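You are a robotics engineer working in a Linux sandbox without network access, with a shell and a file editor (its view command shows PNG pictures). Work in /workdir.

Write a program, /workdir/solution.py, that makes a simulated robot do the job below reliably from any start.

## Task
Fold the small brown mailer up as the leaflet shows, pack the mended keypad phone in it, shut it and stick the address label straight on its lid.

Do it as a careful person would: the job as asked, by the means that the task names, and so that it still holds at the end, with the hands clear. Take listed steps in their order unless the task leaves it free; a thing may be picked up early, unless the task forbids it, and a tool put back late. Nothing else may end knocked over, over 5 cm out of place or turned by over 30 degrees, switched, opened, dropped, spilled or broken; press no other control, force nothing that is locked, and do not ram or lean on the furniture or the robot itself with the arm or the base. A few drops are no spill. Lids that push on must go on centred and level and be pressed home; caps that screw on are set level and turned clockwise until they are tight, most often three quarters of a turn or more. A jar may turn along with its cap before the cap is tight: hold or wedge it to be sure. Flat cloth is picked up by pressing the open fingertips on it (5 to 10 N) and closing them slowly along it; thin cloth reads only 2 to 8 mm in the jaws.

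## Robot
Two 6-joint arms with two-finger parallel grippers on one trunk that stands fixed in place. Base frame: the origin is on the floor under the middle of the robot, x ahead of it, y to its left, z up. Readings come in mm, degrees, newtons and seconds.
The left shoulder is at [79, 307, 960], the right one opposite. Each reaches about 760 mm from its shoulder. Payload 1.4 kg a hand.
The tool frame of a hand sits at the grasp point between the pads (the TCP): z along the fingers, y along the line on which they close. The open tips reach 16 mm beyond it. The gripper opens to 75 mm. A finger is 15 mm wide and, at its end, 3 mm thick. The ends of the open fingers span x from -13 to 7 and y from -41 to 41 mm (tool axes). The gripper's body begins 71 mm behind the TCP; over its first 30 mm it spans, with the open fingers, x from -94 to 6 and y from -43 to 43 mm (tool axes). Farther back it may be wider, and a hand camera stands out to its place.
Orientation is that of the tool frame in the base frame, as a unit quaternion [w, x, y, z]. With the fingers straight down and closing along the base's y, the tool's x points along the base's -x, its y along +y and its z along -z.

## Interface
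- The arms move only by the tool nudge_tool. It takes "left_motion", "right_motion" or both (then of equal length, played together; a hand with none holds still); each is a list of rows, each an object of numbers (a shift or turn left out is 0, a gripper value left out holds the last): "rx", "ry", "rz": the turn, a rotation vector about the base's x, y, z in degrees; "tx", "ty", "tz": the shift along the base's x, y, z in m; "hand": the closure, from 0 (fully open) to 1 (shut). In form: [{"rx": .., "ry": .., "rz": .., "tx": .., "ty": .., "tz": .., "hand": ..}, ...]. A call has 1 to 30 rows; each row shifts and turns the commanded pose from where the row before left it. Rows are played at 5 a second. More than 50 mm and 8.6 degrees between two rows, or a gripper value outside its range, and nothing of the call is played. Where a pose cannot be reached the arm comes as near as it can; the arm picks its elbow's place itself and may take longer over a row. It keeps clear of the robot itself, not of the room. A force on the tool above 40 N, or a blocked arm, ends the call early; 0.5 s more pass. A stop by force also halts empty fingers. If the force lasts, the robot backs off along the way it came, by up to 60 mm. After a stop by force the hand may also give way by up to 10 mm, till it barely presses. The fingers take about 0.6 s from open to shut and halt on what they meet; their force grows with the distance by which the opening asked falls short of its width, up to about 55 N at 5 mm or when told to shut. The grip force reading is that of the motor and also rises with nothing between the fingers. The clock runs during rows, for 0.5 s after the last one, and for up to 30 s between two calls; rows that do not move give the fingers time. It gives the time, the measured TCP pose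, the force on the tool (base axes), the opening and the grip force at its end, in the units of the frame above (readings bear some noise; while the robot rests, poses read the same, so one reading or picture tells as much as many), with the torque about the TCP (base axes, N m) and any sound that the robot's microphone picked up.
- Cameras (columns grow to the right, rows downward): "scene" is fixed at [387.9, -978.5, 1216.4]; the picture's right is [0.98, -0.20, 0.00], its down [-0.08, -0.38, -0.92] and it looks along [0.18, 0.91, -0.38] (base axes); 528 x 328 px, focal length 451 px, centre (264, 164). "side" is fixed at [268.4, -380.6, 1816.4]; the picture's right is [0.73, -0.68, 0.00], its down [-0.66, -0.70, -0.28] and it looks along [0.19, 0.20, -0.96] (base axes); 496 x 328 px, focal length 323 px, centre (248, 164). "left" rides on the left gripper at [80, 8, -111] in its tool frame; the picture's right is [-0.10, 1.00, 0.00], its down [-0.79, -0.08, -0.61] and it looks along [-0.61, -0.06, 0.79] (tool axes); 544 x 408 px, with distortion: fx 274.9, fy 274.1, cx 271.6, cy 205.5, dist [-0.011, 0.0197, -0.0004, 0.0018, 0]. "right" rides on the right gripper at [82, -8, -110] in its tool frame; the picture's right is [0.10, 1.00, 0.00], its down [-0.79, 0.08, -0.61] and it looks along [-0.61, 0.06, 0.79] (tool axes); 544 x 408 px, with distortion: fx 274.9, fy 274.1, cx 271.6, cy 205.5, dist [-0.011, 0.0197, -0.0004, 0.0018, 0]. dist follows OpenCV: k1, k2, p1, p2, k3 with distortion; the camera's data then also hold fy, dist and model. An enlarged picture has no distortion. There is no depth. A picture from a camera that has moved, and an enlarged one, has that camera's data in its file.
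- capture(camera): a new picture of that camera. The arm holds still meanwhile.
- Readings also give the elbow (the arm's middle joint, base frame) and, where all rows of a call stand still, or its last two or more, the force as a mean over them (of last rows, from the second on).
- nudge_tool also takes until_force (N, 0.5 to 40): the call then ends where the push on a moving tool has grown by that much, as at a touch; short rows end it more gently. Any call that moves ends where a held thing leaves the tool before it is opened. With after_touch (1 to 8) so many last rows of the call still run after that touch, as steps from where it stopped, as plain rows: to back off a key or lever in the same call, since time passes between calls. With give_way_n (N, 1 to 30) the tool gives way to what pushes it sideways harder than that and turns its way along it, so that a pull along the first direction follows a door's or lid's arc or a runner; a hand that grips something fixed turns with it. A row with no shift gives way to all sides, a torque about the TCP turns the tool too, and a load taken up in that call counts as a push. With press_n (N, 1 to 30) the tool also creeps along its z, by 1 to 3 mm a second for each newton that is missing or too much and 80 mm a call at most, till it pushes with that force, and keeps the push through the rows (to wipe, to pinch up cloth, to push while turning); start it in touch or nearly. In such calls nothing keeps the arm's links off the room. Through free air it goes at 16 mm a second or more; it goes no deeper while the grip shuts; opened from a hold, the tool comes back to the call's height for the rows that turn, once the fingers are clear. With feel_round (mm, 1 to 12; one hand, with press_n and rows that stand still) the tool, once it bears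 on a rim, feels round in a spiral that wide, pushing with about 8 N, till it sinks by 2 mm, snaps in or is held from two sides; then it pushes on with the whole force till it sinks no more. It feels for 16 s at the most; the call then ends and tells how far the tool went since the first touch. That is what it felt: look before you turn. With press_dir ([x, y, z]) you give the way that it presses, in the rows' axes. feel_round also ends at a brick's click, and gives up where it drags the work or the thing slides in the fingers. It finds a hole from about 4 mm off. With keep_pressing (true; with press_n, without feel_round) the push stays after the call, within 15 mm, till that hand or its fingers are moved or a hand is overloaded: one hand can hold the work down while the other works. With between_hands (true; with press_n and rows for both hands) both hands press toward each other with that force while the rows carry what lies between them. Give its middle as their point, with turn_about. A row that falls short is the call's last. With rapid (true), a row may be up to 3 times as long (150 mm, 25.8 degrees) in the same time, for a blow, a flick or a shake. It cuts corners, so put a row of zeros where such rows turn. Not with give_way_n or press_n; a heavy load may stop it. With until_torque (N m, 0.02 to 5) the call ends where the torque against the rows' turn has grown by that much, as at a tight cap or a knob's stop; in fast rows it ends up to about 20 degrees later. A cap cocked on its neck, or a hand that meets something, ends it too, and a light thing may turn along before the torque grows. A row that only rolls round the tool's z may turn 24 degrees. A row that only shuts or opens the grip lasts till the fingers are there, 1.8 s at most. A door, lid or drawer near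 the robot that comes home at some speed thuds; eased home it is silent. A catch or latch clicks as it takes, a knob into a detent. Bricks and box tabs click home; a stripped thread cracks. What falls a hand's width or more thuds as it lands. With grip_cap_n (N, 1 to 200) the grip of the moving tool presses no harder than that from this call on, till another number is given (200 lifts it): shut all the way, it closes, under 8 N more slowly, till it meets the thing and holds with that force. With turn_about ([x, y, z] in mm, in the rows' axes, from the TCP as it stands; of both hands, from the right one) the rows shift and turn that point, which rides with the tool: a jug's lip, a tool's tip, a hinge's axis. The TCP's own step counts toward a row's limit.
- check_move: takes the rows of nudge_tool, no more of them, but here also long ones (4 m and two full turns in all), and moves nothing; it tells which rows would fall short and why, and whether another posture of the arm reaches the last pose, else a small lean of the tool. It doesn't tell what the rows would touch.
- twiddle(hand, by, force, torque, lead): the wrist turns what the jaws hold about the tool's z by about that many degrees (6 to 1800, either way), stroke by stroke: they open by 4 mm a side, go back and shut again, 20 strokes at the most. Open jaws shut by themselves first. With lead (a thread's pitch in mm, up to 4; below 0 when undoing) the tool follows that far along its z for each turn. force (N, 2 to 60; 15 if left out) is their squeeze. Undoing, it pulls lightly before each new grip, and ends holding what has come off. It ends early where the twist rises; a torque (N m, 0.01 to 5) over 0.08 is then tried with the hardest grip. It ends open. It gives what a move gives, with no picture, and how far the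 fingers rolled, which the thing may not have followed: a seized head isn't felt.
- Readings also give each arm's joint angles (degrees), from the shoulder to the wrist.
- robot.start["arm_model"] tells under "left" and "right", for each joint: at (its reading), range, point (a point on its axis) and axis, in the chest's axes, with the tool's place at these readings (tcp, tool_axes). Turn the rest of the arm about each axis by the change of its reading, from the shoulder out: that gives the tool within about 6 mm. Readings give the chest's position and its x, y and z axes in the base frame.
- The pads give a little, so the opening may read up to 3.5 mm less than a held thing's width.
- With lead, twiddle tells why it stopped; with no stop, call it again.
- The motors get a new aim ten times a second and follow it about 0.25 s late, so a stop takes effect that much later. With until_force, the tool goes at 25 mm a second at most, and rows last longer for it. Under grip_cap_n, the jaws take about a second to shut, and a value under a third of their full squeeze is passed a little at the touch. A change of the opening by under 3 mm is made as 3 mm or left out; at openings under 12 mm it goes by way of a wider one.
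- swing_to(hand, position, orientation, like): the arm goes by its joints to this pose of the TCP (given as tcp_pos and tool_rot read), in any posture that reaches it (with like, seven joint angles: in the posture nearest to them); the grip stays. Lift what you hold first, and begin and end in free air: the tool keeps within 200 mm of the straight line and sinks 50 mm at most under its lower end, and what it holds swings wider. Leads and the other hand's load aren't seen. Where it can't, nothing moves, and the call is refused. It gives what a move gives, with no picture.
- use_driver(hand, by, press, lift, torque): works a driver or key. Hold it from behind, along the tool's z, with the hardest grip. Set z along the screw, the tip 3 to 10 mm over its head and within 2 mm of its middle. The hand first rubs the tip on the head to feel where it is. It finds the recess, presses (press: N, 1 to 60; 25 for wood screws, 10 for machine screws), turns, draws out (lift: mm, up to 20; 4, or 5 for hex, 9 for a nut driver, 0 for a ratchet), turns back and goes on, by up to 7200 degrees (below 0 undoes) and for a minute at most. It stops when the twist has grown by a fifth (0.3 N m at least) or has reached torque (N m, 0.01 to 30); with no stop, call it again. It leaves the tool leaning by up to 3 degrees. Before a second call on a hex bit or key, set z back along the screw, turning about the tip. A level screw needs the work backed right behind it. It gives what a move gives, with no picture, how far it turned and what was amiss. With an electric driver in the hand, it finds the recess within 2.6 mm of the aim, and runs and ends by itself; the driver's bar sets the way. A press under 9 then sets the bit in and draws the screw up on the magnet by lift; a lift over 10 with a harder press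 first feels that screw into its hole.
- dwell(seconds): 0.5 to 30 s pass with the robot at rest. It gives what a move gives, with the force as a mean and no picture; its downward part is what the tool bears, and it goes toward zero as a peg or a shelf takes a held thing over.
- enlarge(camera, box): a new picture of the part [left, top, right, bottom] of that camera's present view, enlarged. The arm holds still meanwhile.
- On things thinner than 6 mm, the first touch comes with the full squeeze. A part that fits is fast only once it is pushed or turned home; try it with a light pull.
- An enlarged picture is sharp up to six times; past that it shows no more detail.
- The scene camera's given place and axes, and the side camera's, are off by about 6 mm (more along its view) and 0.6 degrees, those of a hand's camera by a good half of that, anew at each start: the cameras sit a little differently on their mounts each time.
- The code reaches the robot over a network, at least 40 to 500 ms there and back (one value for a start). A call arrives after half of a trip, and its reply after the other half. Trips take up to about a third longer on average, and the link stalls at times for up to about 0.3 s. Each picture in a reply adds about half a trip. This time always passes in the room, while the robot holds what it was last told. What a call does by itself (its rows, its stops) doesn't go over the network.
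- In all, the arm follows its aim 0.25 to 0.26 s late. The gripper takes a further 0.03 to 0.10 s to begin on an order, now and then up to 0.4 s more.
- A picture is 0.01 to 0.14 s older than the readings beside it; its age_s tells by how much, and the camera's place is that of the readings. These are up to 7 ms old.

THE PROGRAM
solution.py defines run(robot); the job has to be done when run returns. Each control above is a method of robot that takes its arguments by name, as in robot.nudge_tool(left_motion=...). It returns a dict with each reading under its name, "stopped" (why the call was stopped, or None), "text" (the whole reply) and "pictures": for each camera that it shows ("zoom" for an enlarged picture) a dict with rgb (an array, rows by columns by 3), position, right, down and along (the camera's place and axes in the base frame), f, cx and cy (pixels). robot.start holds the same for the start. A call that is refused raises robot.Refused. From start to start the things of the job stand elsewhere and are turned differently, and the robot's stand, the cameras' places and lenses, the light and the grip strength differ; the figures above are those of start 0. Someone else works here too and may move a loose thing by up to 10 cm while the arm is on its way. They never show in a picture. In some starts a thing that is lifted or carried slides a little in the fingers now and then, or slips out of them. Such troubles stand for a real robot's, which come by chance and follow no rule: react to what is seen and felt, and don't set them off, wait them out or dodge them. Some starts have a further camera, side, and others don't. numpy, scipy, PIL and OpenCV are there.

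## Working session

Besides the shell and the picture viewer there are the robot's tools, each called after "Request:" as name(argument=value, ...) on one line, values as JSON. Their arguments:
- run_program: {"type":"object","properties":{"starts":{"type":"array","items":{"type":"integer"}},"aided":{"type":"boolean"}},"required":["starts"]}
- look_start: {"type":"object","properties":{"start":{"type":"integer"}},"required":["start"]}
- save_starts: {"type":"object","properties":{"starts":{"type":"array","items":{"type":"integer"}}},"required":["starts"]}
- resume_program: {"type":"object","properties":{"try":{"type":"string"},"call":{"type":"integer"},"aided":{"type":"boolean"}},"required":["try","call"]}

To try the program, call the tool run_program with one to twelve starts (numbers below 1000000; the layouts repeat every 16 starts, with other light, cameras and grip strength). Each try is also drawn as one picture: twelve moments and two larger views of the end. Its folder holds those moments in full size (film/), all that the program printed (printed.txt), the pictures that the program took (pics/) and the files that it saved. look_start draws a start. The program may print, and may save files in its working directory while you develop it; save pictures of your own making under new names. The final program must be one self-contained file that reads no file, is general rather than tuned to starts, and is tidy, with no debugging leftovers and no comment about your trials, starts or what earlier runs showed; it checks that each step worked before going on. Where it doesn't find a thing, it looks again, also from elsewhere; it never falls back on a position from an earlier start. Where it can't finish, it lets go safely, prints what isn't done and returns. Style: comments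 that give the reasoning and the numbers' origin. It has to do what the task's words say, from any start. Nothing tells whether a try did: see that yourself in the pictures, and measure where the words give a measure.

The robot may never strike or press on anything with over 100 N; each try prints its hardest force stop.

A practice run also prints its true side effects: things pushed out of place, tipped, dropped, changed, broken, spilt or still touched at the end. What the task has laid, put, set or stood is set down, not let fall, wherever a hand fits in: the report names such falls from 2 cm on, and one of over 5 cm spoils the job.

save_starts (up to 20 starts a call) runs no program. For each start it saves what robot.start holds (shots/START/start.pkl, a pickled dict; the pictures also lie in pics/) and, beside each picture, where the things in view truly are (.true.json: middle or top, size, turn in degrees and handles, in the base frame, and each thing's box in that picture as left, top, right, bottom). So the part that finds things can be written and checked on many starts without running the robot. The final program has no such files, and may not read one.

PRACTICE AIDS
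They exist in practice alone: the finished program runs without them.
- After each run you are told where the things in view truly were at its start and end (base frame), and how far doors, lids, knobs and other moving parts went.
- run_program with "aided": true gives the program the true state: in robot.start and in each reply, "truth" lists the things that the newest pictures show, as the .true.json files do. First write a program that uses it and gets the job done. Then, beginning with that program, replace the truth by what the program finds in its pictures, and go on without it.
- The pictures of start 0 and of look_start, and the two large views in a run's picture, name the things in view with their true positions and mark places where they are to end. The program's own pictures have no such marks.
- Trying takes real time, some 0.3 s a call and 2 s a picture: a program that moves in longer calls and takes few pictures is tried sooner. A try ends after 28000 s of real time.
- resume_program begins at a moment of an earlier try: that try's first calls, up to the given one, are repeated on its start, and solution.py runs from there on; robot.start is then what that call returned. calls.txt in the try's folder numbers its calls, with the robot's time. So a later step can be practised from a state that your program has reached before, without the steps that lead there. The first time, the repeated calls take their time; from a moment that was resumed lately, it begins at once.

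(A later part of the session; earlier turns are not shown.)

View /workdir/view/a.png

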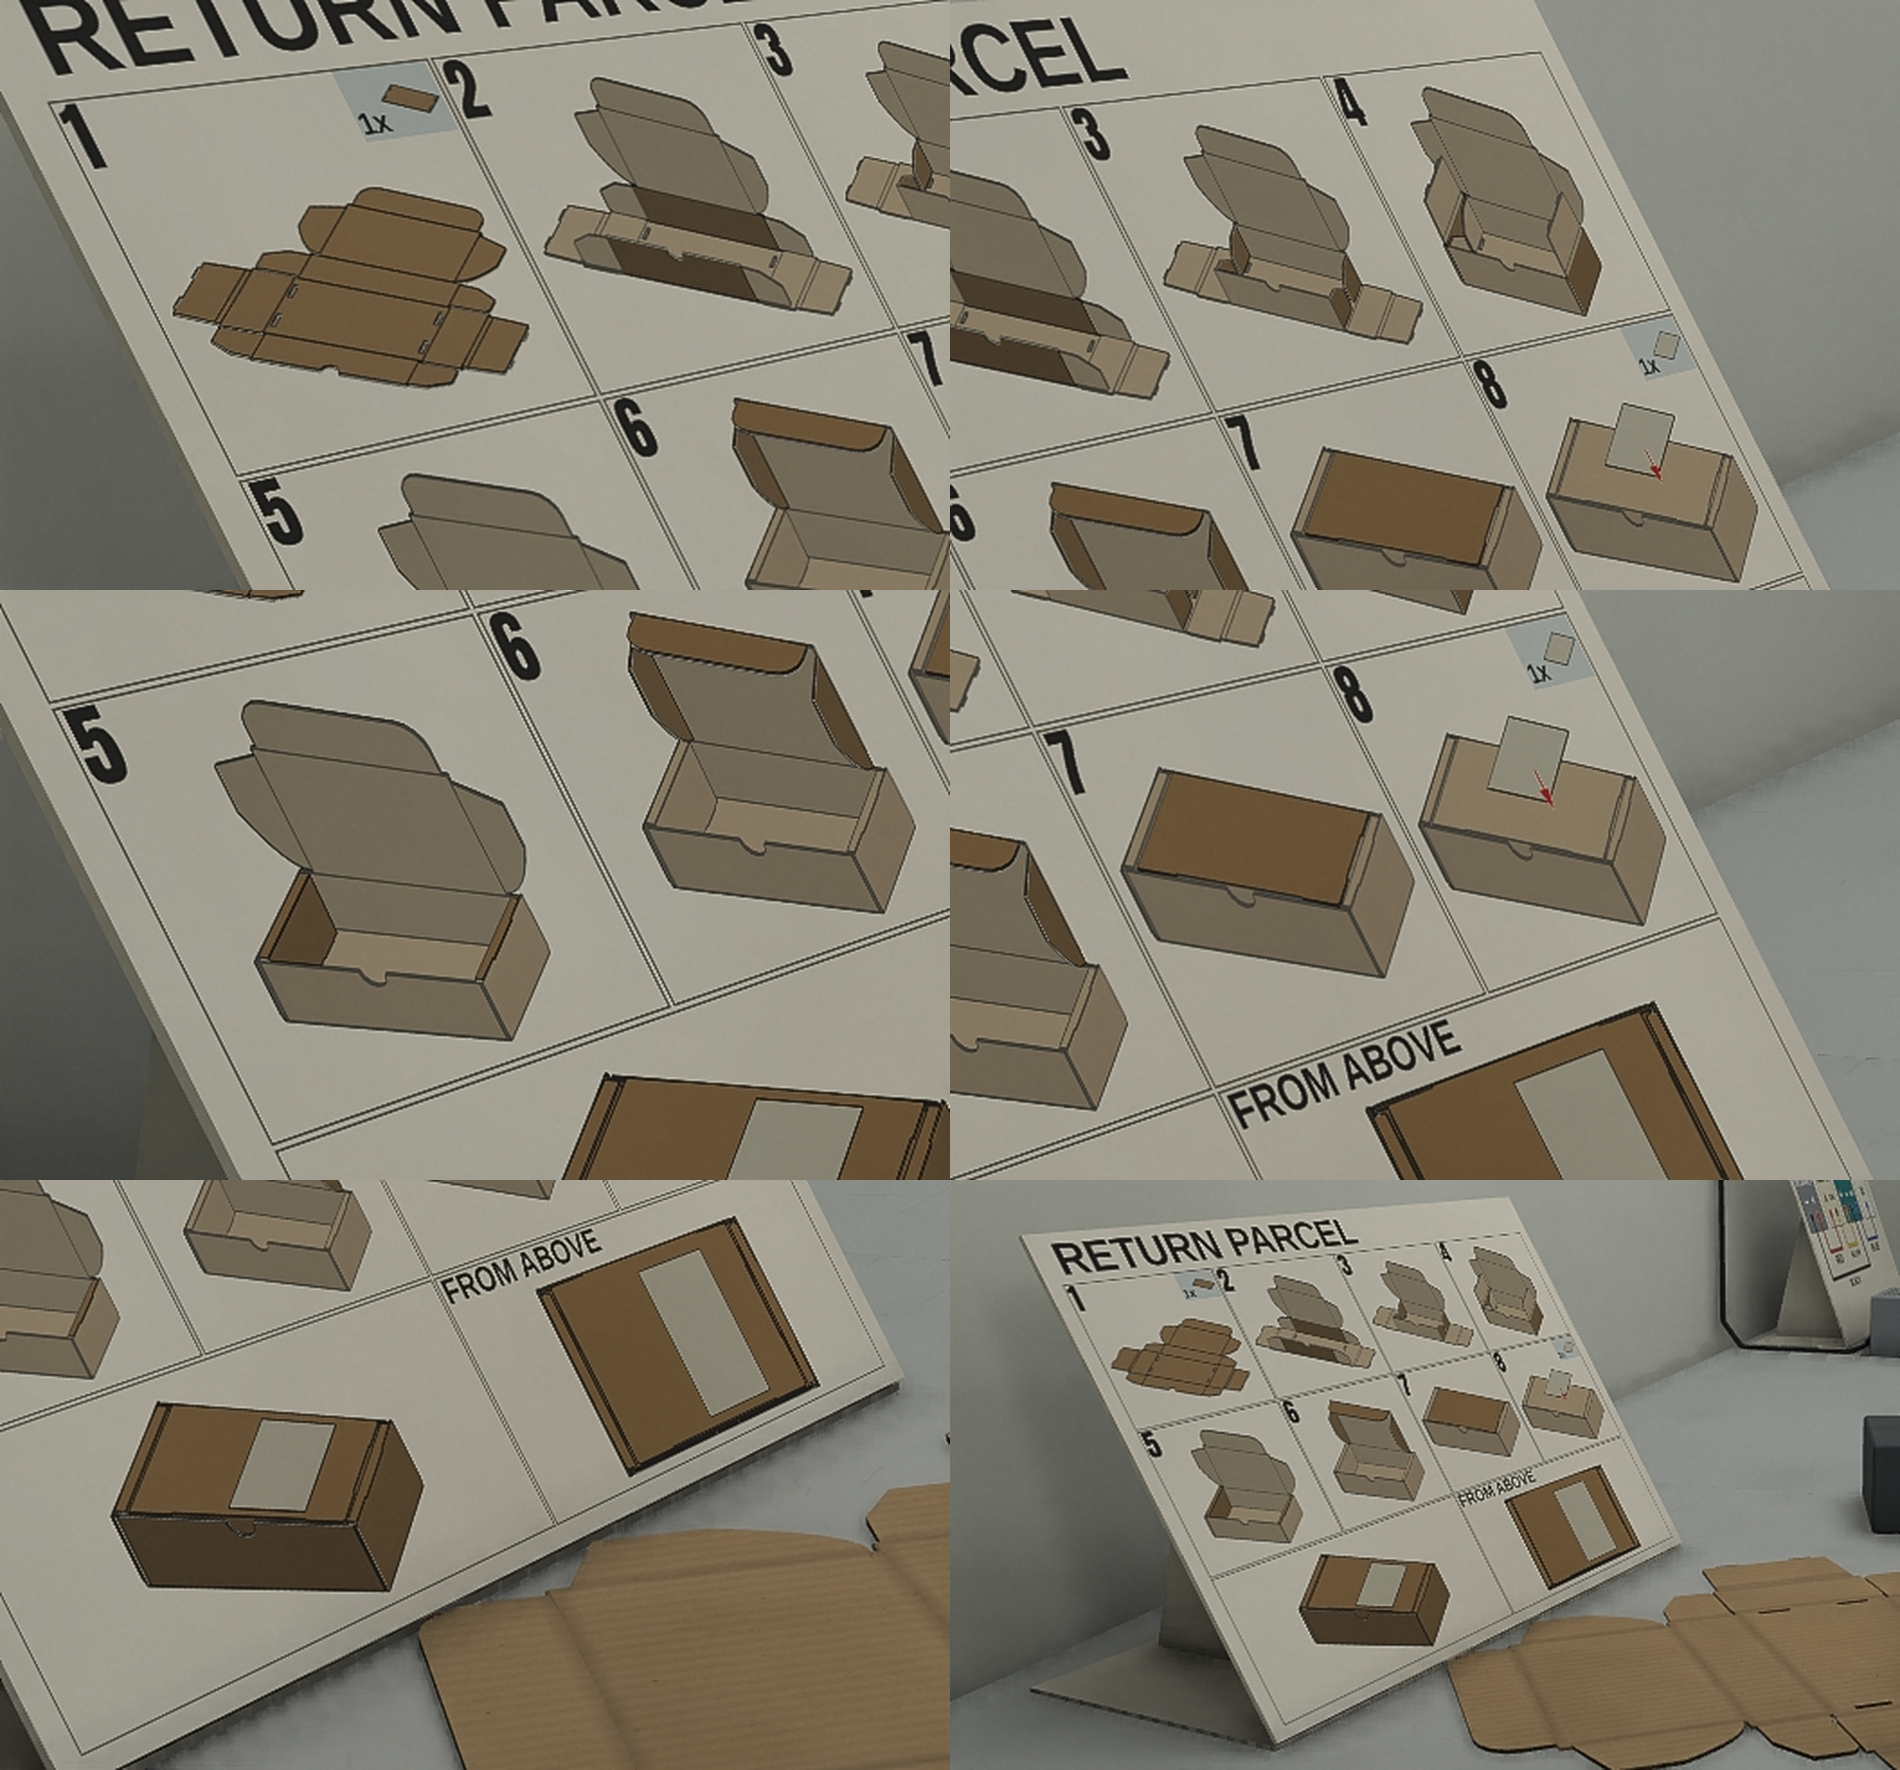

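View /workdir/view/b.png

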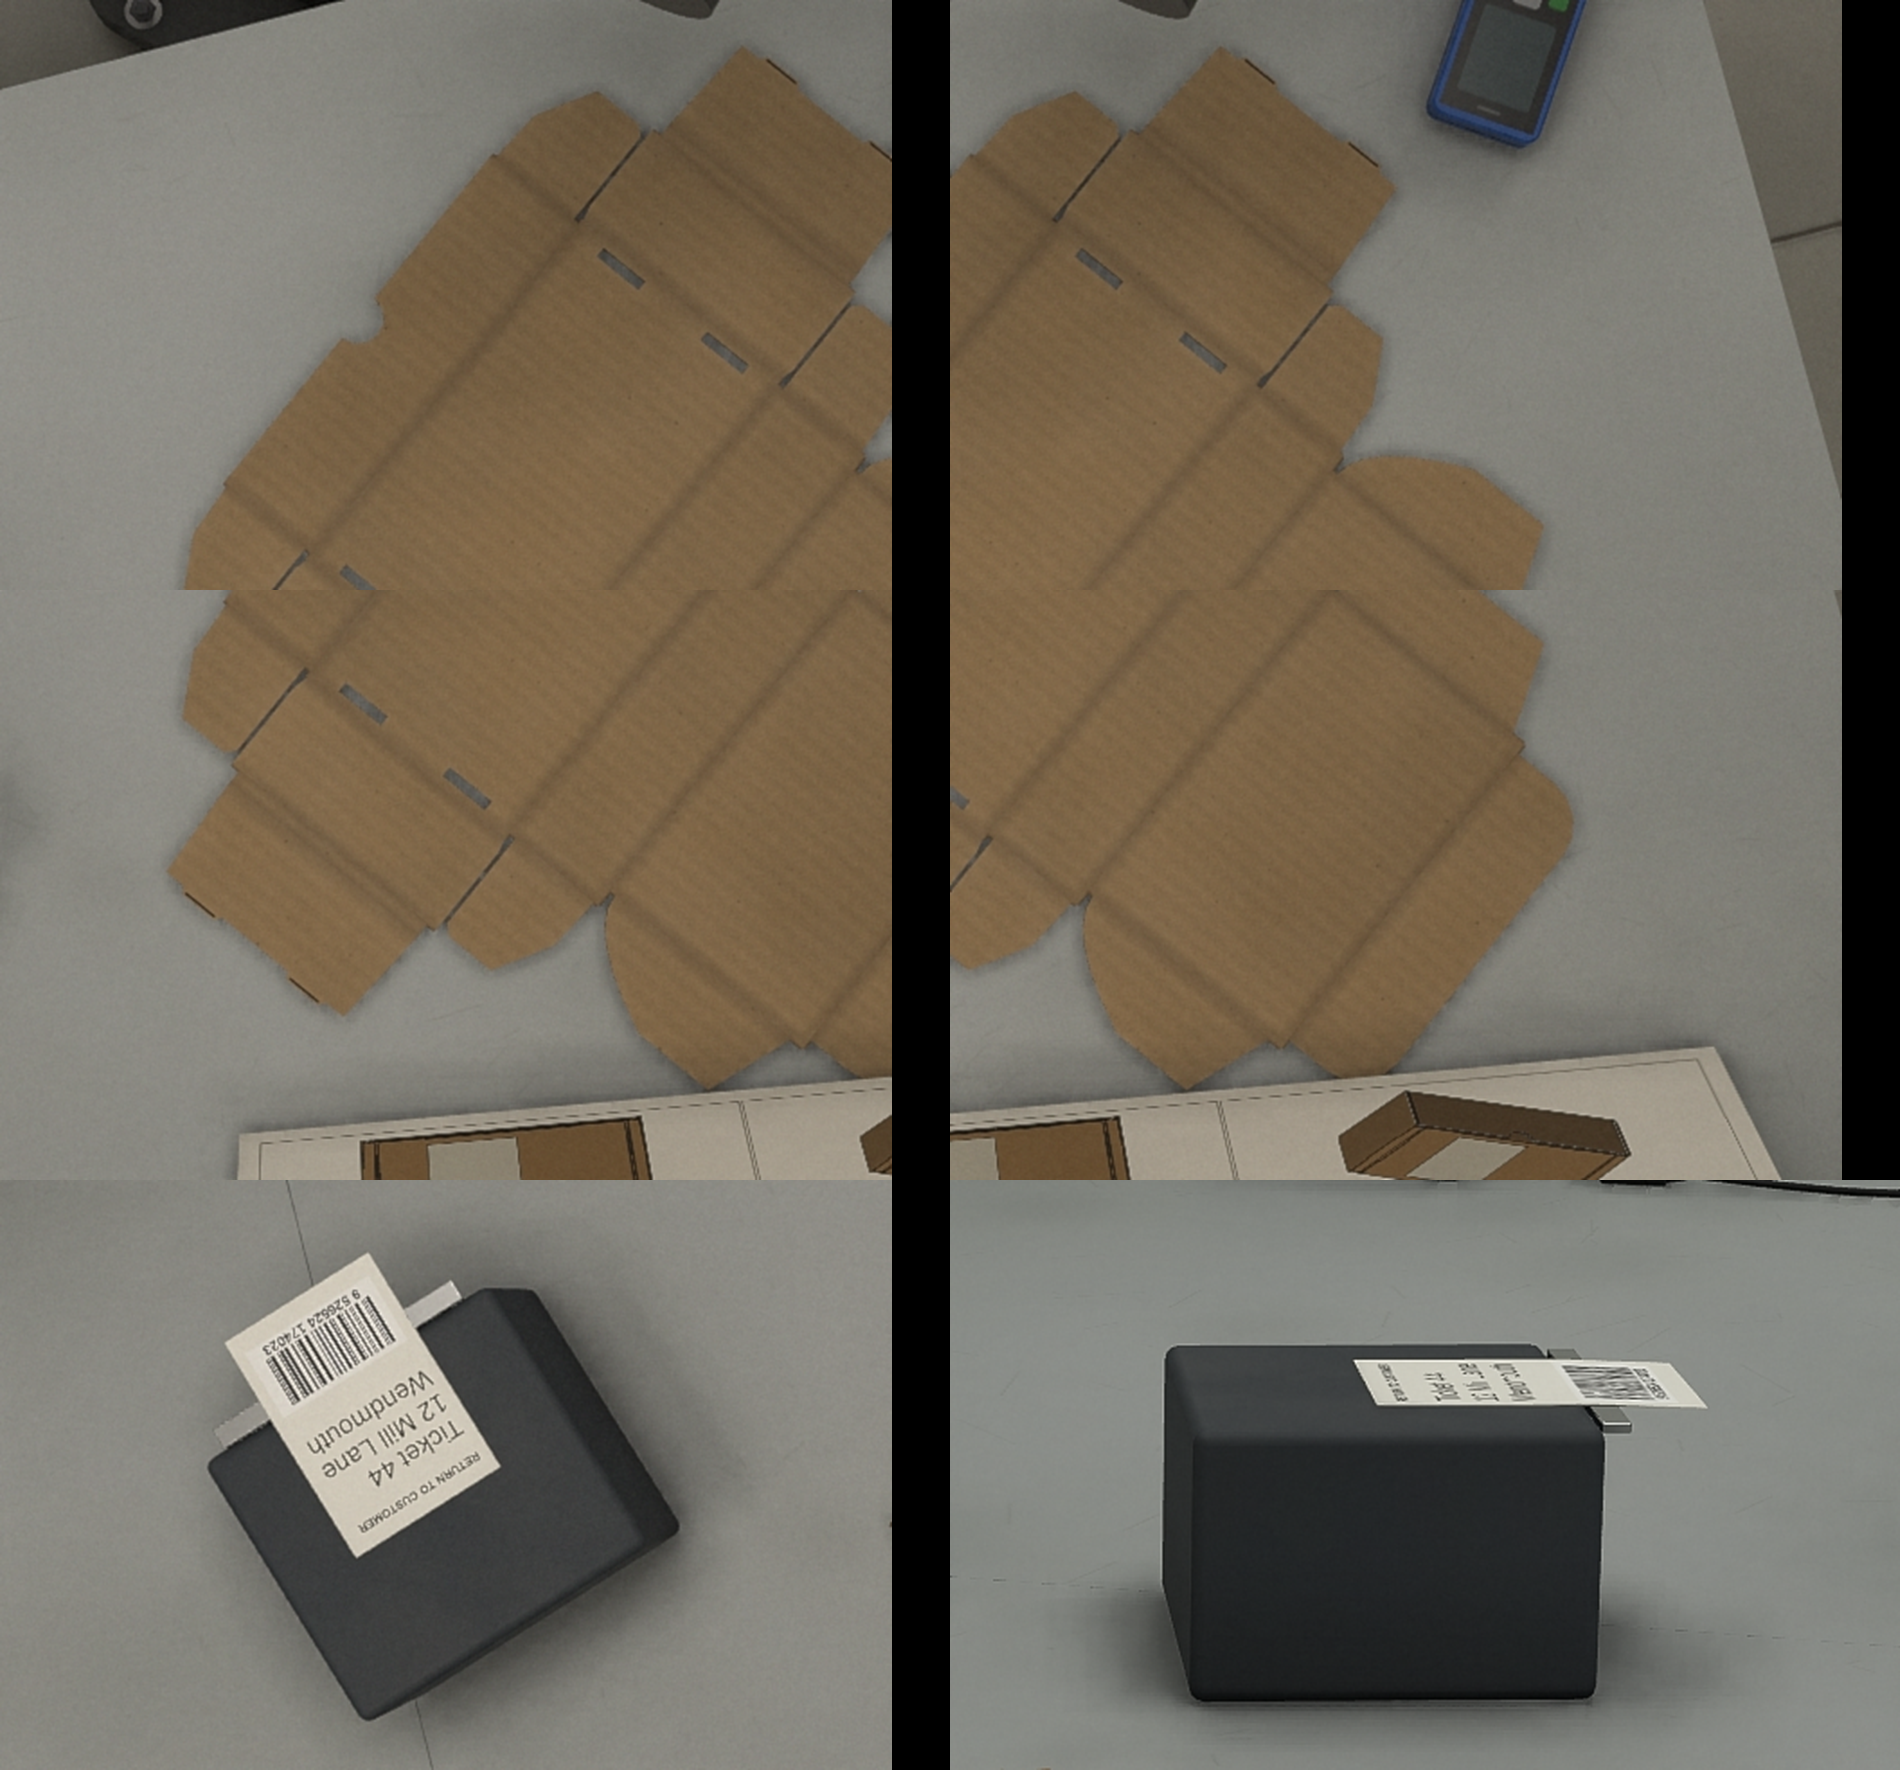

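```bash
cd /workdir; python3 - <<'E'
import json, glob, numpy as np, collections
acc=collections.defaultdict(lambda: collections.defaultdict(list))
for s in range(16):
  for f in glob.glob(f'shots/{s}/pics/*.true.json'):
    t=json.load(open(f))['things']
    m=[x for x in t if x['name']=='small brown mailer']
    if not m: continue
    m=m[0]; a=np.radians(m['yaw']); R=np.array([[np.cos(a),-np.sin(a),0],[np.sin(a),np.cos(a),0],[0,0,1]]); c=np.array(m['centre'])
    for x in t:
        if 'moves' in x:
            acc[x['name']]['centre'].append(R.T@(np.array(x['centre'])-c))
            acc[x['name']]['pivot'].append(R.T@(np.array(x['pivot'])-c))
            acc[x['name']]['axis'].append(R.T@(np.array(x['axis'])))
            acc[x['name']]['so'].append(x['shut_open'])
            for h in x.get('handles',[]): acc[x['name']]['h'].append(R.T@(np.array(h)-c))
np.set_printoptions(precision=1,suppress=True)
for n,d in acc.items():
    print(n,len(d['centre']),{k:np.mean(v,0) for k,v in d.items()})
E
cat runs/003_start5/calls.txt | head -5; head -c 1500 runs/003_start5/printed.txt; grep -n "zoom" runs/003_start5/printed.txt | head -3 | cut -c1-300
```

```text
small brown mailer right inner wall 40 {'centre': array([171.7,   0.1,   0. ]), 'pivot': array([148.1,  -0.1,   0. ]), 'axis': array([ 0., -1.,  0.]), 'so': array([90.,  0.]), 'h': array([187.3,   0. ,   0. ])}
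small brown mailer right front ear 44 {'centre': array([113.2, -76.8,   0. ]), 'pivot': array([ 90.1, -78.9,   0. ]), 'axis': array([ 0., -1.,  0.]), 'so': array([90.,  0.]), 'h': array([131.9, -72.8,   0. ])}
small brown mailer right wall top 40 {'centre': array([144.9,  -0.1,   0. ]), 'pivot': array([141.2,   0. ,   0. ]), 'axis': array([ 0., -1.,  0.]), 'so': array([90.,  0.])}
small brown mailer right outer wall 44 {'centre': array([117.3,   0. ,   0. ]), 'pivot': array([93.2, -0. ,  0. ]), 'axis': array([ 0., -1.,  0.]), 'so': array([90.,  0.])}
small brown mailer left inner wall 48 {'centre': array([-171.6,   -0.3,    0. ]), 'pivot': array([-148. ,   -0.2,    0. ]), 'axis': array([-0.,  1.,  0.]), 'so': array([90.,  0.]), 'h': array([-187.4,   -0.2,    0. ])}
small brown mailer front wall 32 {'centre': array([ -0. , -77.6,   0. ]), 'pivot': array([  0. , -53.8,   0. ]), 'axis': array([-1., -0.,  0.]), 'so': array([90.,  0.])}
small brown mailer right back ear 24 {'centre': array([113.3,  76.6,   0. ]), 'pivot': array([90. , 78.6,  0. ]), 'axis': array([-0., -1.,  0.]), 'so': array([90.,  0.]), 'h': array([131.8,  72.5,   0. ])}
small brown mailer right lid wing 24 {'centre': array([ 99.6, 155.4,   0. ]), 'pivot': array([ 82.5, 152.5,   0. ]), 'axis': array([-0., -1.,  0.]), 'so': array([90.,  0.]), 'h': array([113.4, 167.7,   0. ])}
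small brown mailer left front ear 44 {'centre': array([-113.3,  -76.7,    0. ]), 'pivot': array([-89.8, -78.8,   0. ]), 'axis': array([-0.,  1.,  0.]), 'so': array([90.,  0.]), 'h': array([-131.8,  -73. ,    0. ])}
small brown mailer back wall 24 {'centre': array([-0.1, 78.2,  0. ]), 'pivot': array([-0.1, 54.2,  0. ]), 'axis': array([1., 0., 0.]), 'so': array([90.,  0.])}
small brown mailer lid 16 {'centre': array([  0.3, 154.5,   0. ]), 'pivot': array([  0.1, 102.3,   0. ]), 'axis': array([ 1., -0.,  0.]), 'so': array([90.,  0.])}
small brown mailer left outer wall 48 {'centre': array([-117.6,   -0.2,    0. ]), 'pivot': array([-93.3,  -0.2,   0. ]), 'axis': array([-0.,  1.,  0.]), 'so': array([90.,  0.])}
small brown mailer left wall top 48 {'centre': array([-145.1,   -0.1,    0. ]), 'pivot': array([-141.2,   -0.1,    0. ]), 'axis': array([-0.,  1.,  0.]), 'so': array([90.,  0.])}
small brown mailer left lid wing 20 {'centre': array([-99., 156.,   0.]), 'pivot': array([-82. , 152.8,   0. ]), 'axis': array([-0.,  1.,  0.]), 'so': array([90.,  0.]), 'h': array([-112.9,  167.9,    0. ])}
small brown mailer tuck flap 16 {'centre': array([  1.2, 227.4,   0. ]), 'pivot': array([  1.1, 207. ,   0. ]), 'axis': array([ 1., -0.,  0.]), 'so': array([90.,  0.]), 'h': array([  1.2, 239.9,   0. ])}
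small brown mailer left back ear 40 {'centre': array([-113.2,   76.5,    0. ]), 'pivot': array([-90.2,  78.7,   0. ]), 'axis': array([-0.,  1.,  0.]), 'so': array([90.,  0.]), 'h': array([-131.9,   72.4,    0. ])}
1 0.1 s enlarge
2 0.5 s enlarge
3 0.9 s enlarge
4 1.4 s enlarge
5 1.8 s enlarge
{'name': 'small brown mailer', 'centre': [496.0, -34.0, 741.0], 'size': [186.0, 108.0, 3.0], 'yaw': -54.0, 'tilt': 0, 'foot_top_z': [740.0, 743.0]}
{'name': 'mended keypad phone', 'centre': [360.0, 221.0, 748.0], 'size': [112.0, 48.0, 17.0], 'yaw': 146.0, 'tilt': 0, 'foot_top_z': [740.0, 757.0]}
{'name': 'small brown mailer inside', 'top': [500.0, -32.0, 743.0], 'size': [142.0, 81.0], 'yaw': -54.0}
{'name': 'address label', 'centre': [480.0, -381.0, 815.0], 'size': [60.0, 90.0, 0.0], 'yaw': -72.0, 'tilt': 0, 'foot_top_z': [814.0, 816.0]}
{'name': 'small brown mailer left front ear', 'centre': [368.0, 12.0, 741.0], 'handles': [[360.0, 29.0, 741.0]], 'moves': 'turns', 'axis': [0.81, 0.59, 0.0], 'pivot': [380.0, -8.0, 741.0], 'now': -0.0, 'shut_open': [90.0, 0.0]}
{'name': 'small brown mailer left inner wall', 'centre': [395.0, 104.0, 741.0], 'handles': [[386.0, 117.0, 741.0]], 'moves': 'turns', 'axis': [0.81, 0.59, 0.0], 'pivot': [409.0, 85.0, 741.0], 'now': 0.0, 'shut_open': [90.0, 0.0]}
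{'name': 'small brown mailer left wall top', 'centre': [411.0, 83.0, 741.0], 'moves': 'turns', 'axis': [0.81, 0.59, 0.0], 'pivot': [413.0, 80.0, 741.0], 'now': 0.0, 'shut_open': [90.0, 0.0]}
{'name': 'small brown mailer left outer wall', 'centre': [427.0, 61.0, 741.0], 'moves': 'turns', 'axis': [0.81, 0.59, 0.0], 'pivot': [441.0, 41.0, 741.0], 'now': 0.0, 'shut_open': [90.0, 0.0]}
{'name': 'small brown mailer front wall', 'centre': [434.0, -80.0, 741.0], 'moves': 'turns', 'axis': [-0.59, 0.81,
```

View /workdir/runs/003_start5/film.png

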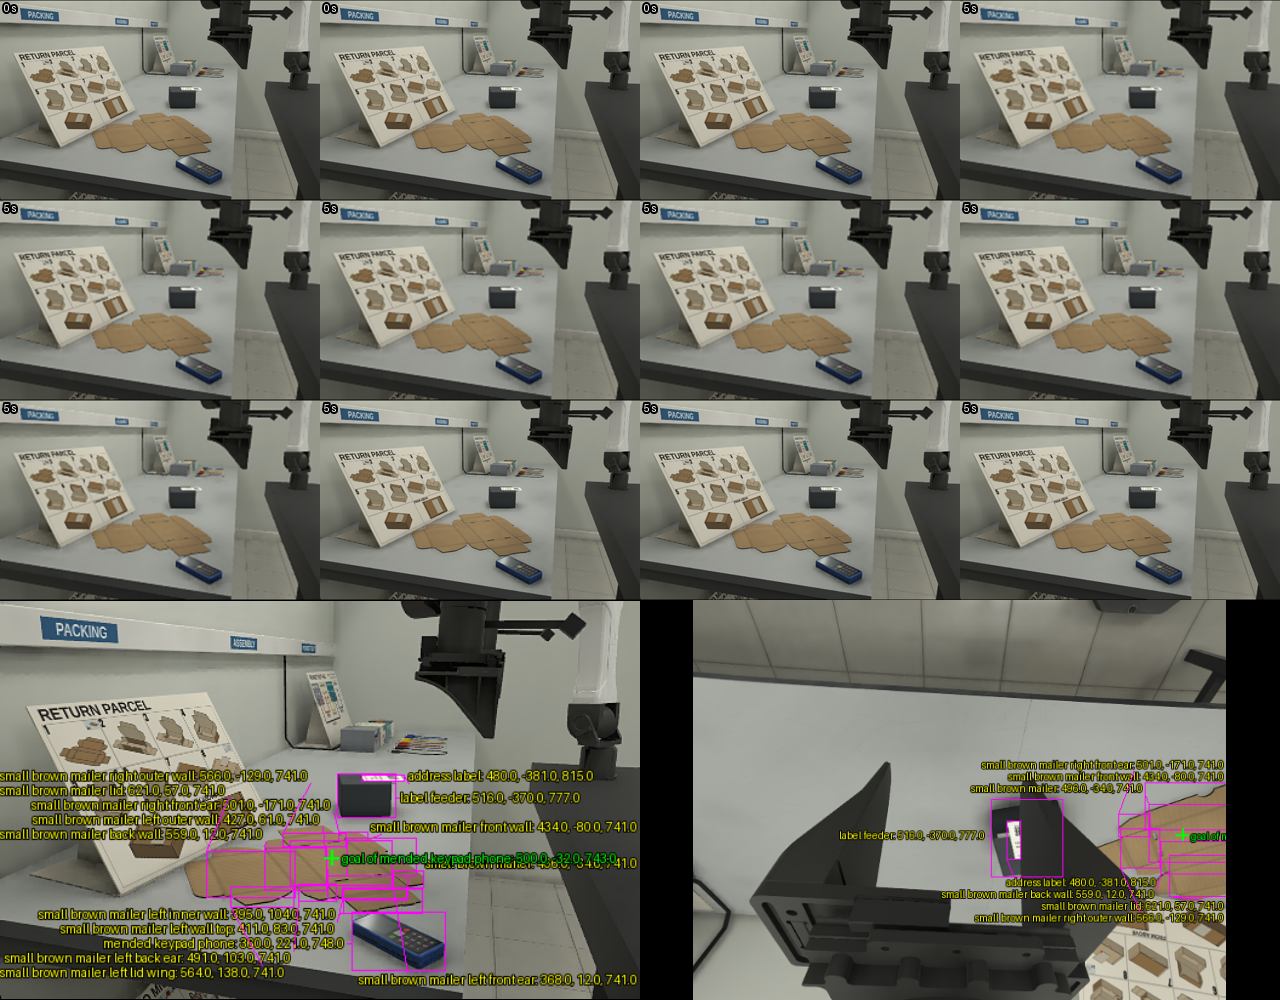

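```bash
cd /workdir; cat > tools/rect.py <<'E'
import json, numpy as np, cv2
from PIL import Image
def load(path):
    c=json.load(open(path+'.json')); c={k:(np.array(v) if isinstance(v,list) else v) for k,v in c.items()}
    c['rgb']=np.array(Image.open(path+'.png').convert('RGB')); return c
def proj(c,P):
    d=P-c['position']; z=d@c['along']; x=(d@c['right'])/z; y=(d@c['down'])/z
    if 'dist' in c:
        k1,k2,p1,p2,k3=c['dist']; r2=x*x+y*y; k=1+k1*r2+k2*r2*r2+k3*r2**3
        x,y=x*k+2*p1*x*y+p2*(r2+2*x*x), y*k+p1*(r2+2*y*y)+2*p2*x*y
    return np.stack([c['f']*x+c['cx'],c.get('fy',c['f'])*y+c['cy']],-1)
E
python3 - <<'E'
import sys; sys.path.insert(0,'tools')
from rect import *
a=np.radians(-54); R=np.array([[np.cos(a),-np.sin(a),0],[np.sin(a),np.cos(a),0],[0,0,1]]); c0=np.array([496,-34,742.5])
S=4
X,Y=np.meshgrid(np.arange(-215,215,1/S),np.arange(270,-125,-1/S))
P=np.stack([X,Y,0*X],-1)@R.T+c0
acc=np.zeros(X.shape+(3,));w=np.zeros(X.shape)
for i in (8,9,10,11):
    c=load(f'runs/003_start5/pics/{i:03d}_zoom'); uv=proj(c,P).astype(np.float32)-0.5
    im=cv2.remap(c['rgb'],uv[...,0],uv[...,1],cv2.INTER_CUBIC)
    m=(uv[...,0]>2)&(uv[...,0]<493)&(uv[...,1]>2)&(uv[...,1]<325)
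    acc+=im*m[...,None];w+=m
im=(acc/np.maximum(w,1)[...,None]*1.4).clip(0,255).astype(np.uint8)
np.save('view/blank_rect.npy',im)
v=im.copy()
for x in range(-200,201,20):
    cv2.line(v,(int((x+215)*S),0),(int((x+215)*S),12),(255,0,0),1); cv2.putText(v,str(x),(int((x+215)*S)-15,28),0,0.45,(255,255,0),1)
for y in range(-120,261,20):
    cv2.line(v,(0,int((270-y)*S)),(12,int((270-y)*S)),(255,0,0),1); cv2.putText(v,str(y),(14,int((270-y)*S)+5),0,0.45,(255,255,0),1)
Image.fromarray(v).save('view/a.png')
E
```

```text
(no output)
```

View /workdir/view/a.png

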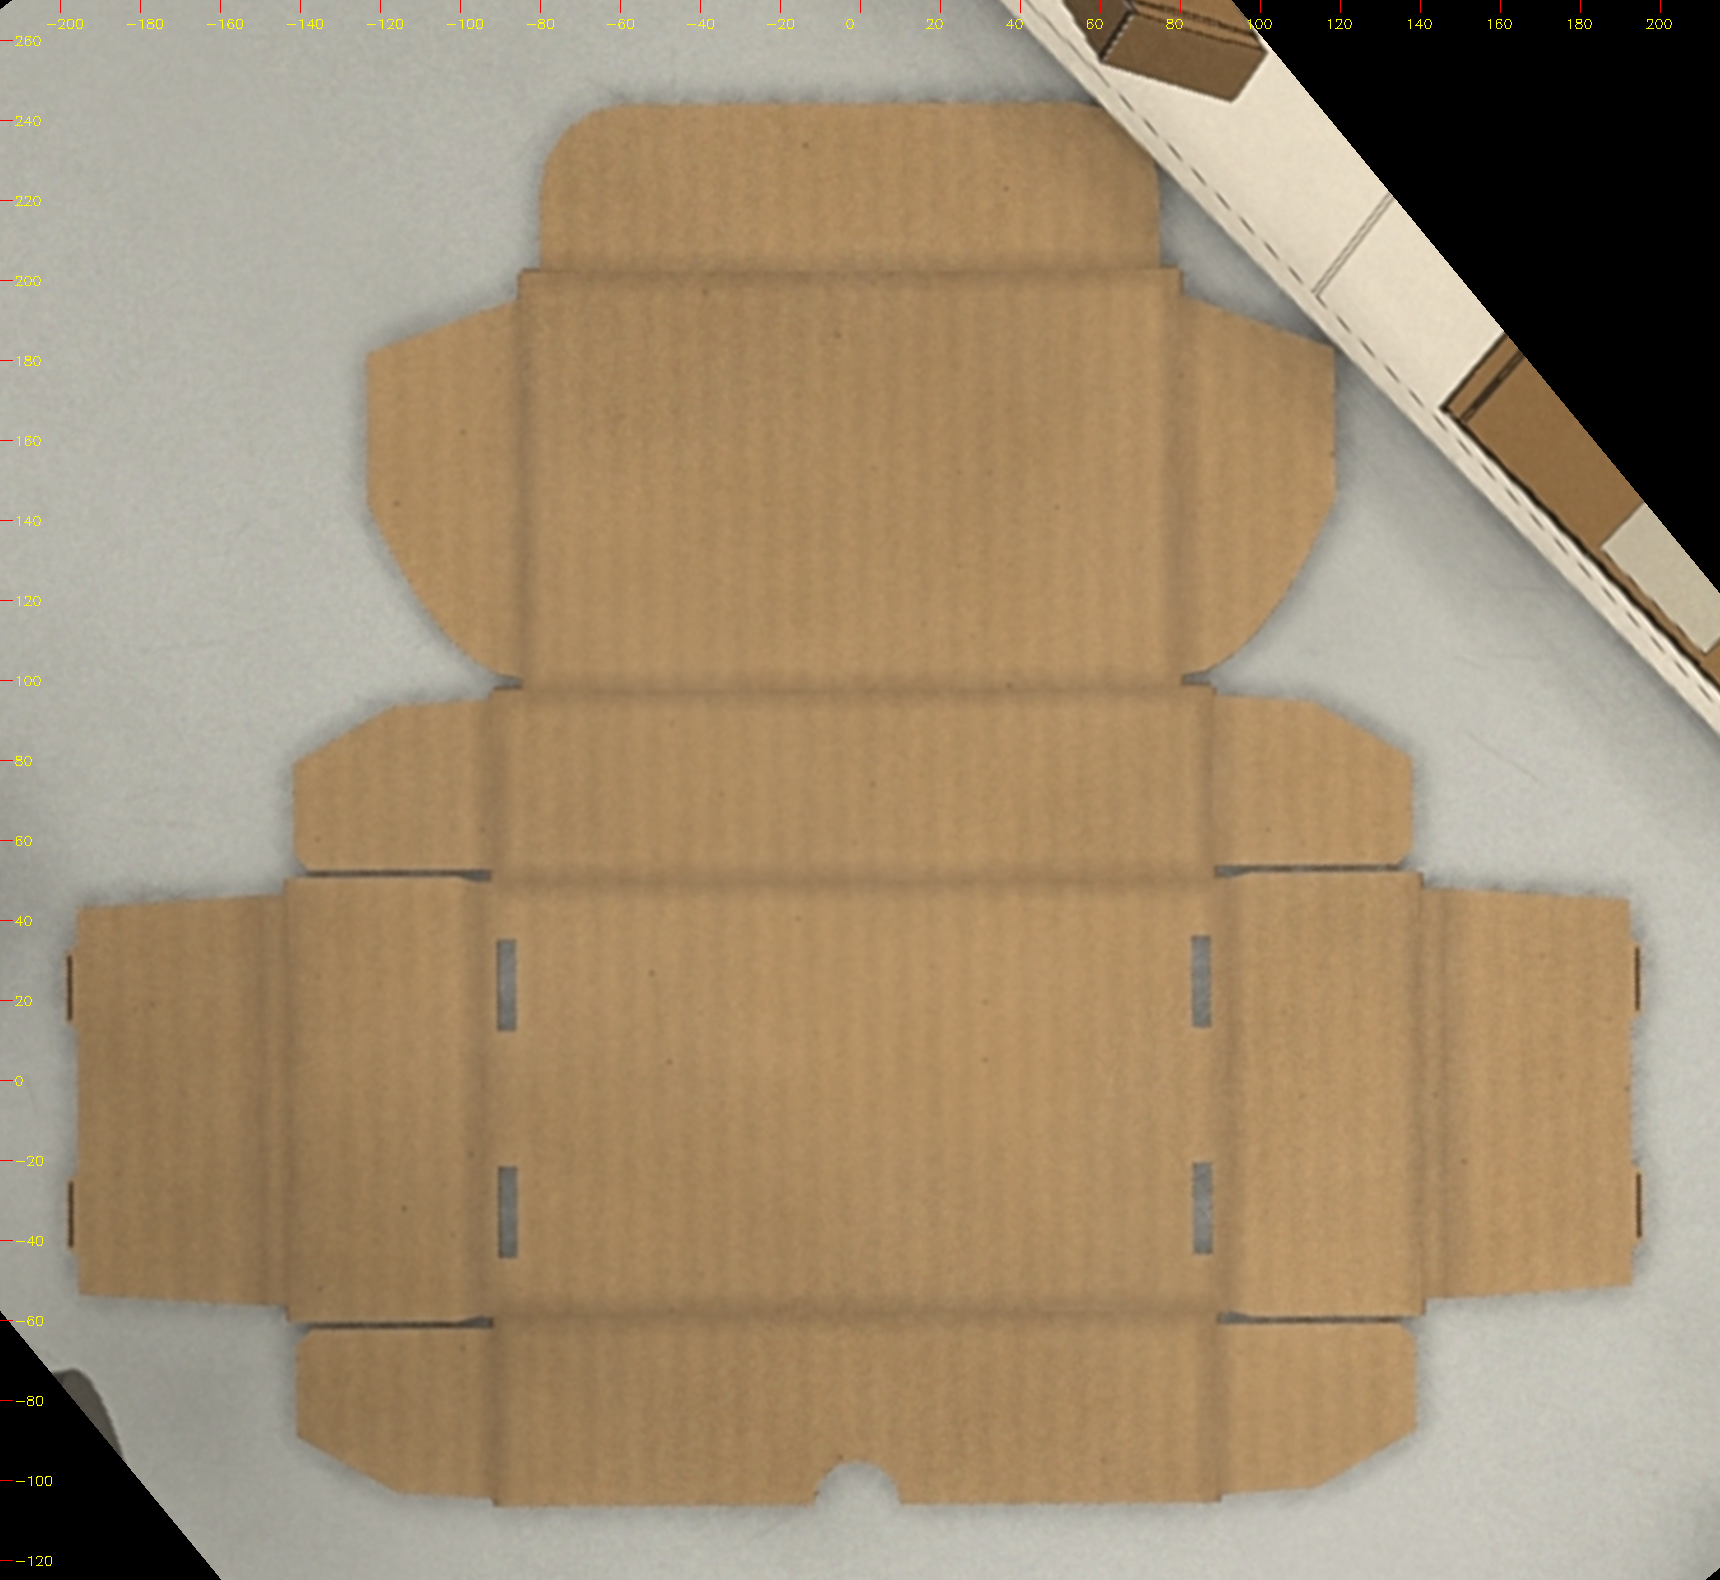

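```bash
cd /workdir; mkdir -p dev; cat > solution.py <<'E'
import numpy as np, json, time, os, sys, pickle
from PIL import Image
from scipy.spatial.transform import Rotation as Rot
np.set_printoptions(precision=1,suppress=True,linewidth=200)
def q2R(q): return Rot.from_quat([q[1],q[2],q[3],q[0]])
def run(robot):
    print(os.getcwd(), os.path.exists('/workdir/dev'))
    st=robot.start
    cmd={h:[np.array(st[h+'_tcp_pos']),q2R(st[h+'_tool_rot'])] for h in ('left','right')}
    DOWN=Rot.from_matrix([[-1,0,0],[0,1,0],[0,0,-1]])
    first=[True]
    def go(h,p,R,hand=None,step=30,**kw):
        p0,R0=cmd[h]; p=np.array(p,float)
        rv=(R*R0.inv()).as_rotvec(degrees=True); d=p-p0
        n=int(max(1,np.ceil(np.linalg.norm(d)/step),np.ceil(np.linalg.norm(rv)/7)))
        row=dict(zip(('tx','ty','tz','rx','ry','rz'),[float(x) for x in list(d/n/1000)+list(rv/n)]))
        if hand is not None: row['hand']=hand
        t0=time.time()
        r=robot.nudge_tool(**{h+'_motion':[row]*n},**kw)
        cmd[h]=[p,R]
        if first[0]: print(r['text']); print(list(r.keys()), list(r['pictures'])); first[0]=False
        print(h,'n',n,'real %.2f'%(time.time()-t0),'t',r['t'],'cmd',p,'err',np.array(r[h+'_tcp_pos'])-p,(q2R(r[h+'_tool_rot'])*R.inv()).as_rotvec(degrees=True),'F',r[h+'_ft_force'],'q',r[h+'_joint angles'],r['stopped'],r[h+'_width'])
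        return r
    go('right',[300,-300,950],DOWN)
    for i in range(3): go('right',[300,-300,950],DOWN)
    for i in range(6): go('right',[302+2*i,-300,950],DOWN)
    for i in range(6): go('right',[312,-300,948-2*i],DOWN)
    for i in range(6): go('right',[312,-300,940+2*i],DOWN)
    go('right',[400,-110,950],DOWN,hand=1)
    t0=time.time();r=robot.capture(camera='right');print('cap',time.time()-t0,r['text'])
    go('right',[400,-110,850],DOWN,hand=1)
    r=robot.capture(camera='right')
    go('right',[400,-110,790],DOWN,hand=1)
    r=robot.capture(camera='right')
    r=robot.capture(camera='scene')
    def zoom(cam,P,half):
        c=st['pictures'][cam]; d=np.array(P)-c['position']; z=d@c['along']; u=c['f']*(d@c['right'])/z+c['cx']; v=c['f']*(d@c['down'])/z+c['cy']
        robot.enlarge(camera=cam,box=[int(u-half*1.6),int(v-half),int(u+half*1.6),int(v+half)])
    for yaw in (0,45,90):
        for hand in (1,0):
            go('right',[400,-200,850],Rot.from_euler('z',yaw-11,degrees=True)*DOWN,hand=hand)
            go('right',[400,-200,850],Rot.from_euler('z',yaw-11,degrees=True)*DOWN,hand=hand)
            zoom('scene',[400,-200,885],40)
    r=robot.dwell(seconds=10); print(r['text'])
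    r=robot.check_move(right_motion=[{'tx':0.4}]); print(r['text'])
E
```

```text
(no output)
```

Request:
run_program(starts=[0], aided=true)

```text
start 0: the program ran to its end; ended at 48 s after 49 calls; force stops 0; side effects: none; picture: runs/004_start0/film.png
truly, at the start (base frame, mm): small brown mailer middle [400.0, -111.0, 741.0], turned -90.0 degrees; mended keypad phone middle [604.0, 136.0, 748.0], turned -133.0 degrees; small brown mailer inside top [404.0, -111.0, 743.0], turned -90.0 degrees; address label middle [486.0, -431.0, 815.0], turned -94.0 degrees; small brown mailer right inner wall middle [400.0, -283.0, 741.0], turned to 0.0 degrees (shut 90.0, open 0.0); label feeder middle [524.0, -433.0, 777.0], turned -94.0 degrees; small brown mailer right front ear middle [323.0, -224.0, 741.0], turned to -0.0 degrees (shut 90.0, open 0.0); small brown mailer right wall top middle [400.0, -256.0, 741.0], turned to 0.0 degrees (shut 90.0, open 0.0); small brown mailer right outer wall middle [400.0, -228.0, 741.0], turned to 0.0 degrees (shut 90.0, open 0.0); small brown mailer left inner wall middle [400.0, 61.0, 741.0], turned to 0.0 degrees (shut 90.0, open 0.0)
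truly, at the end (base frame, mm): small brown mailer middle [400.0, -111.0, 741.0], turned -90.0 degrees; mended keypad phone middle [604.0, 136.0, 748.0], turned -133.0 degrees; small brown mailer inside top [404.0, -111.0, 743.0], turned -90.0 degrees; address label middle [486.0, -431.0, 815.0], turned -94.0 degrees; small brown mailer right outer wall middle [400.0, -228.0, 741.0], turned to 0.0 degrees (shut 90.0, open 0.0); small brown mailer right wall top middle [400.0, -256.0, 741.0], turned to 0.0 degrees (shut 90.0, open 0.0); small brown mailer right front ear middle [323.0, -224.0, 741.0], turned to -0.0 degrees (shut 90.0, open 0.0); small brown mailer right back ear middle [477.0, -224.0, 741.0], turned to 0.0 degrees (shut 90.0, open 0.0); small brown mailer right inner wall middle [400.0, -283.0, 741.0], turned to 0.0 degrees (shut 90.0, open 0.0); small brown mailer front wall middle [322.0, -111.0, 741.0], turned to 0.0 degrees (shut 90.0, open 0.0); small brown mailer back wall middle [478.0, -111.0, 741.0], turned to -0.0 degrees (shut 90.0, open 0.0); small brown mailer right lid wing middle [556.0, -210.0, 741.0], turned to 0.0 degrees (shut 90.0, open 0.0); small brown mailer lid middle [555.0, -111.0, 741.0], turned to -0.0 degrees (shut 90.0, open 0.0); small brown mailer left outer wall middle [400.0, 7.0, 741.0], turned to 0.0 degrees (shut 90.0, open 0.0); small brown mailer left front ear middle [324.0, 2.0, 741.0], turned to -0.0 degrees (shut 90.0, open 0.0); small brown mailer left back ear middle [477.0, 2.0, 741.0], turned to 0.0 degrees (shut 90.0, open 0.0)
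truly, parts that move: small brown mailer right inner wall turns from 90 (shut) to 0 (open) degrees: 0 at the start, 0 to 0 on the way, 0 at the end; small brown mailer right front ear turns from 90 (shut) to 0 (open) degrees: -0 at the start, -0 to -0 on the way, -0 at the end; small brown mailer right wall top turns from 90 (shut) to 0 (open) degrees: 0 at the start, 0 to 0 on the way, 0 at the end; small brown mailer right outer wall turns from 90 (shut) to 0 (open) degrees: 0 at the start, 0 to 0 on the way, 0 at the end; small brown mailer left inner wall turns from 90 (shut) to 0 (open) degrees: 0 at the start, 0 to 0 on the way, 0 at the end; small brown mailer front wall turns from 90 (shut) to 0 (open) degrees: 0 at the start, 0 to 0 on the way, 0 at the end; small brown mailer right back ear turns from 90 (shut) to 0 (open) degrees: 0 at the start, 0 to 0 on the way, 0 at the end; small brown mailer back wall turns from 90 (shut) to 0 (open) degrees: -0 at the start, -0 to -0 on the way, -0 at the end
[ 0.4  0.3 -0.7] F [-0.1, -0.4, -0.5] q [13.4, 33.1, 0.0, 93.1, 53.9, 89.6, 25.0] None 74.9
right n 1 real 0.38 t 27.1 cmd [ 400. -200.  850.] err [ 2.4  1.8 -5.2] [ 0.4  0.3 -0.7] F [0.8, 0.3, 0.2] q [13.4, 33.1, 0.0, 93.1, 53.9, 89.6, 25.0] None 74.9
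right n 7 real 1.00 t 29.1 cmd [ 400. -200.  850.] err [-2.8 -2.1 -4.6] [ 0.2  0.8 -2.8] F [-2.3, -0.9, -1.2] q [17.7, 33.0, 0.0, 93.1, 54.6, 89.6, -13.5] None 0.0
right n 1 real 0.45 t 29.9 cmd [ 400. -200.  850.] err [-2.  -2.7 -4.2] [ 0.1  0.8 -1.3] F [-2.0, -1.5, -0.9] q [17.7, 33.0, 0.0, 93.1, 54.6, 89.6, -15.0] None 0.0
right n 1 real 0.55 t 31.1 cmd [ 400. -200.  850.] err [-1.8 -2.8 -4.1] [ 0.1  0.9 -1. ] F [-1.4, -1.8, -1.6] q [17.7, 33.0, 0.0, 93.1, 54.7, 89.6, -15.2] None 74.9
right n 1 real 0.36 t 31.9 cmd [ 400. -200.  850.] err [-1.8 -2.7 -4.1] [ 0.1  0.9 -1. ] F [-2.0, -0.4, -1.2] q [17.7, 33.0, 0.0, 93.1, 54.7, 89.6, -15.2] None 74.9
right n 7 real 0.91 t 33.9 cmd [ 400. -200.  850.] err [-3.3 -1.7 -5.5] [-0.3  1.8 -2.9] F [6.4, 2.5, -0.4] q [21.9, 30.1, 0.0, 98.0, 53.6, 89.6, -54.2] None 0.0
right n 1 real 0.34 t 34.7 cmd [ 400. -200.  850.] err [-2.3 -1.9 -5.4] [-0.3  1.7 -1.1] F [5.9, 2.1, -0.1] q [21.9, 30.0, 0.0, 98.2, 53.5, 89.6, -56.0] None 0.0
right n 1 real 0.69 t 36.3 cmd [ 400. -200.  850.] err [-2.6 -2.3 -5.7] [-0.4  1.9 -1.2] F [0.2, -0.2, 0.9] q [21.9, 30.1, 0.0, 98.1, 53.6, 89.5, -55.9] None 74.6
right n 1 real 0.36 t 37.1 cmd [ 400. -200.  850.] err [-2.5 -2.2 -5.7] [-0.4  1.9 -1.2] F [-1.6, -2.0, 0.5] q [21.9, 30.1, 0.0, 98.1, 53.6, 89.5, -55.9] None 74.6
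t: 47.7
left_tcp_pos: [299.2, 403.9, 1004.8]
left_tool_rot: [-0.004, -0.005, 1.0, 0.002]
left_ft_force: [-0.3, -0.1, 0.2]
left_mean force: [-0.02, -0.06, -0.1]
left_ft_torque: [-0.02, 0.01, -0.01]
left_width: 74.9
left_grip_force: 0.1
left_joint angles: [-20.1, 7.1, 0.0, 91.5, 81.8, 90.3, -19.4]
left_elbow: [109.0, 318.0, 1222.1]
right_tcp_pos: [397.6, -202.1, 844.4]
right_tool_rot: [-0.015, -0.628, 0.778, 0.008]
right_ft_force: [-0.3, -0.8, -0.2]
right_mean force: [-0.5, -0.38, -0.12]
right_ft_torque: [0.0, -0.02, 0.02]
right_width: 74.6
right_grip_force: 0.0
right_joint angles: [21.9, 30.1, 0.0, 98.1, 53.6, 89.5, -55.9]
right_elbow: [201.1, -242.9, 1187.9]
chest position: [-0.0, -0.1, 959.9]
chest axes: [[1.0, 0.0, 0.0], [0.0, 1.0, 0.0], [0.0, 0.0, 1.0]]
right hand would fall short: row 1 (row 1: joint 4 at its end (1 is at the shoulder); short by 250.0 mm and 0.0 degrees; no clear posture reaches the last pose from here)
```

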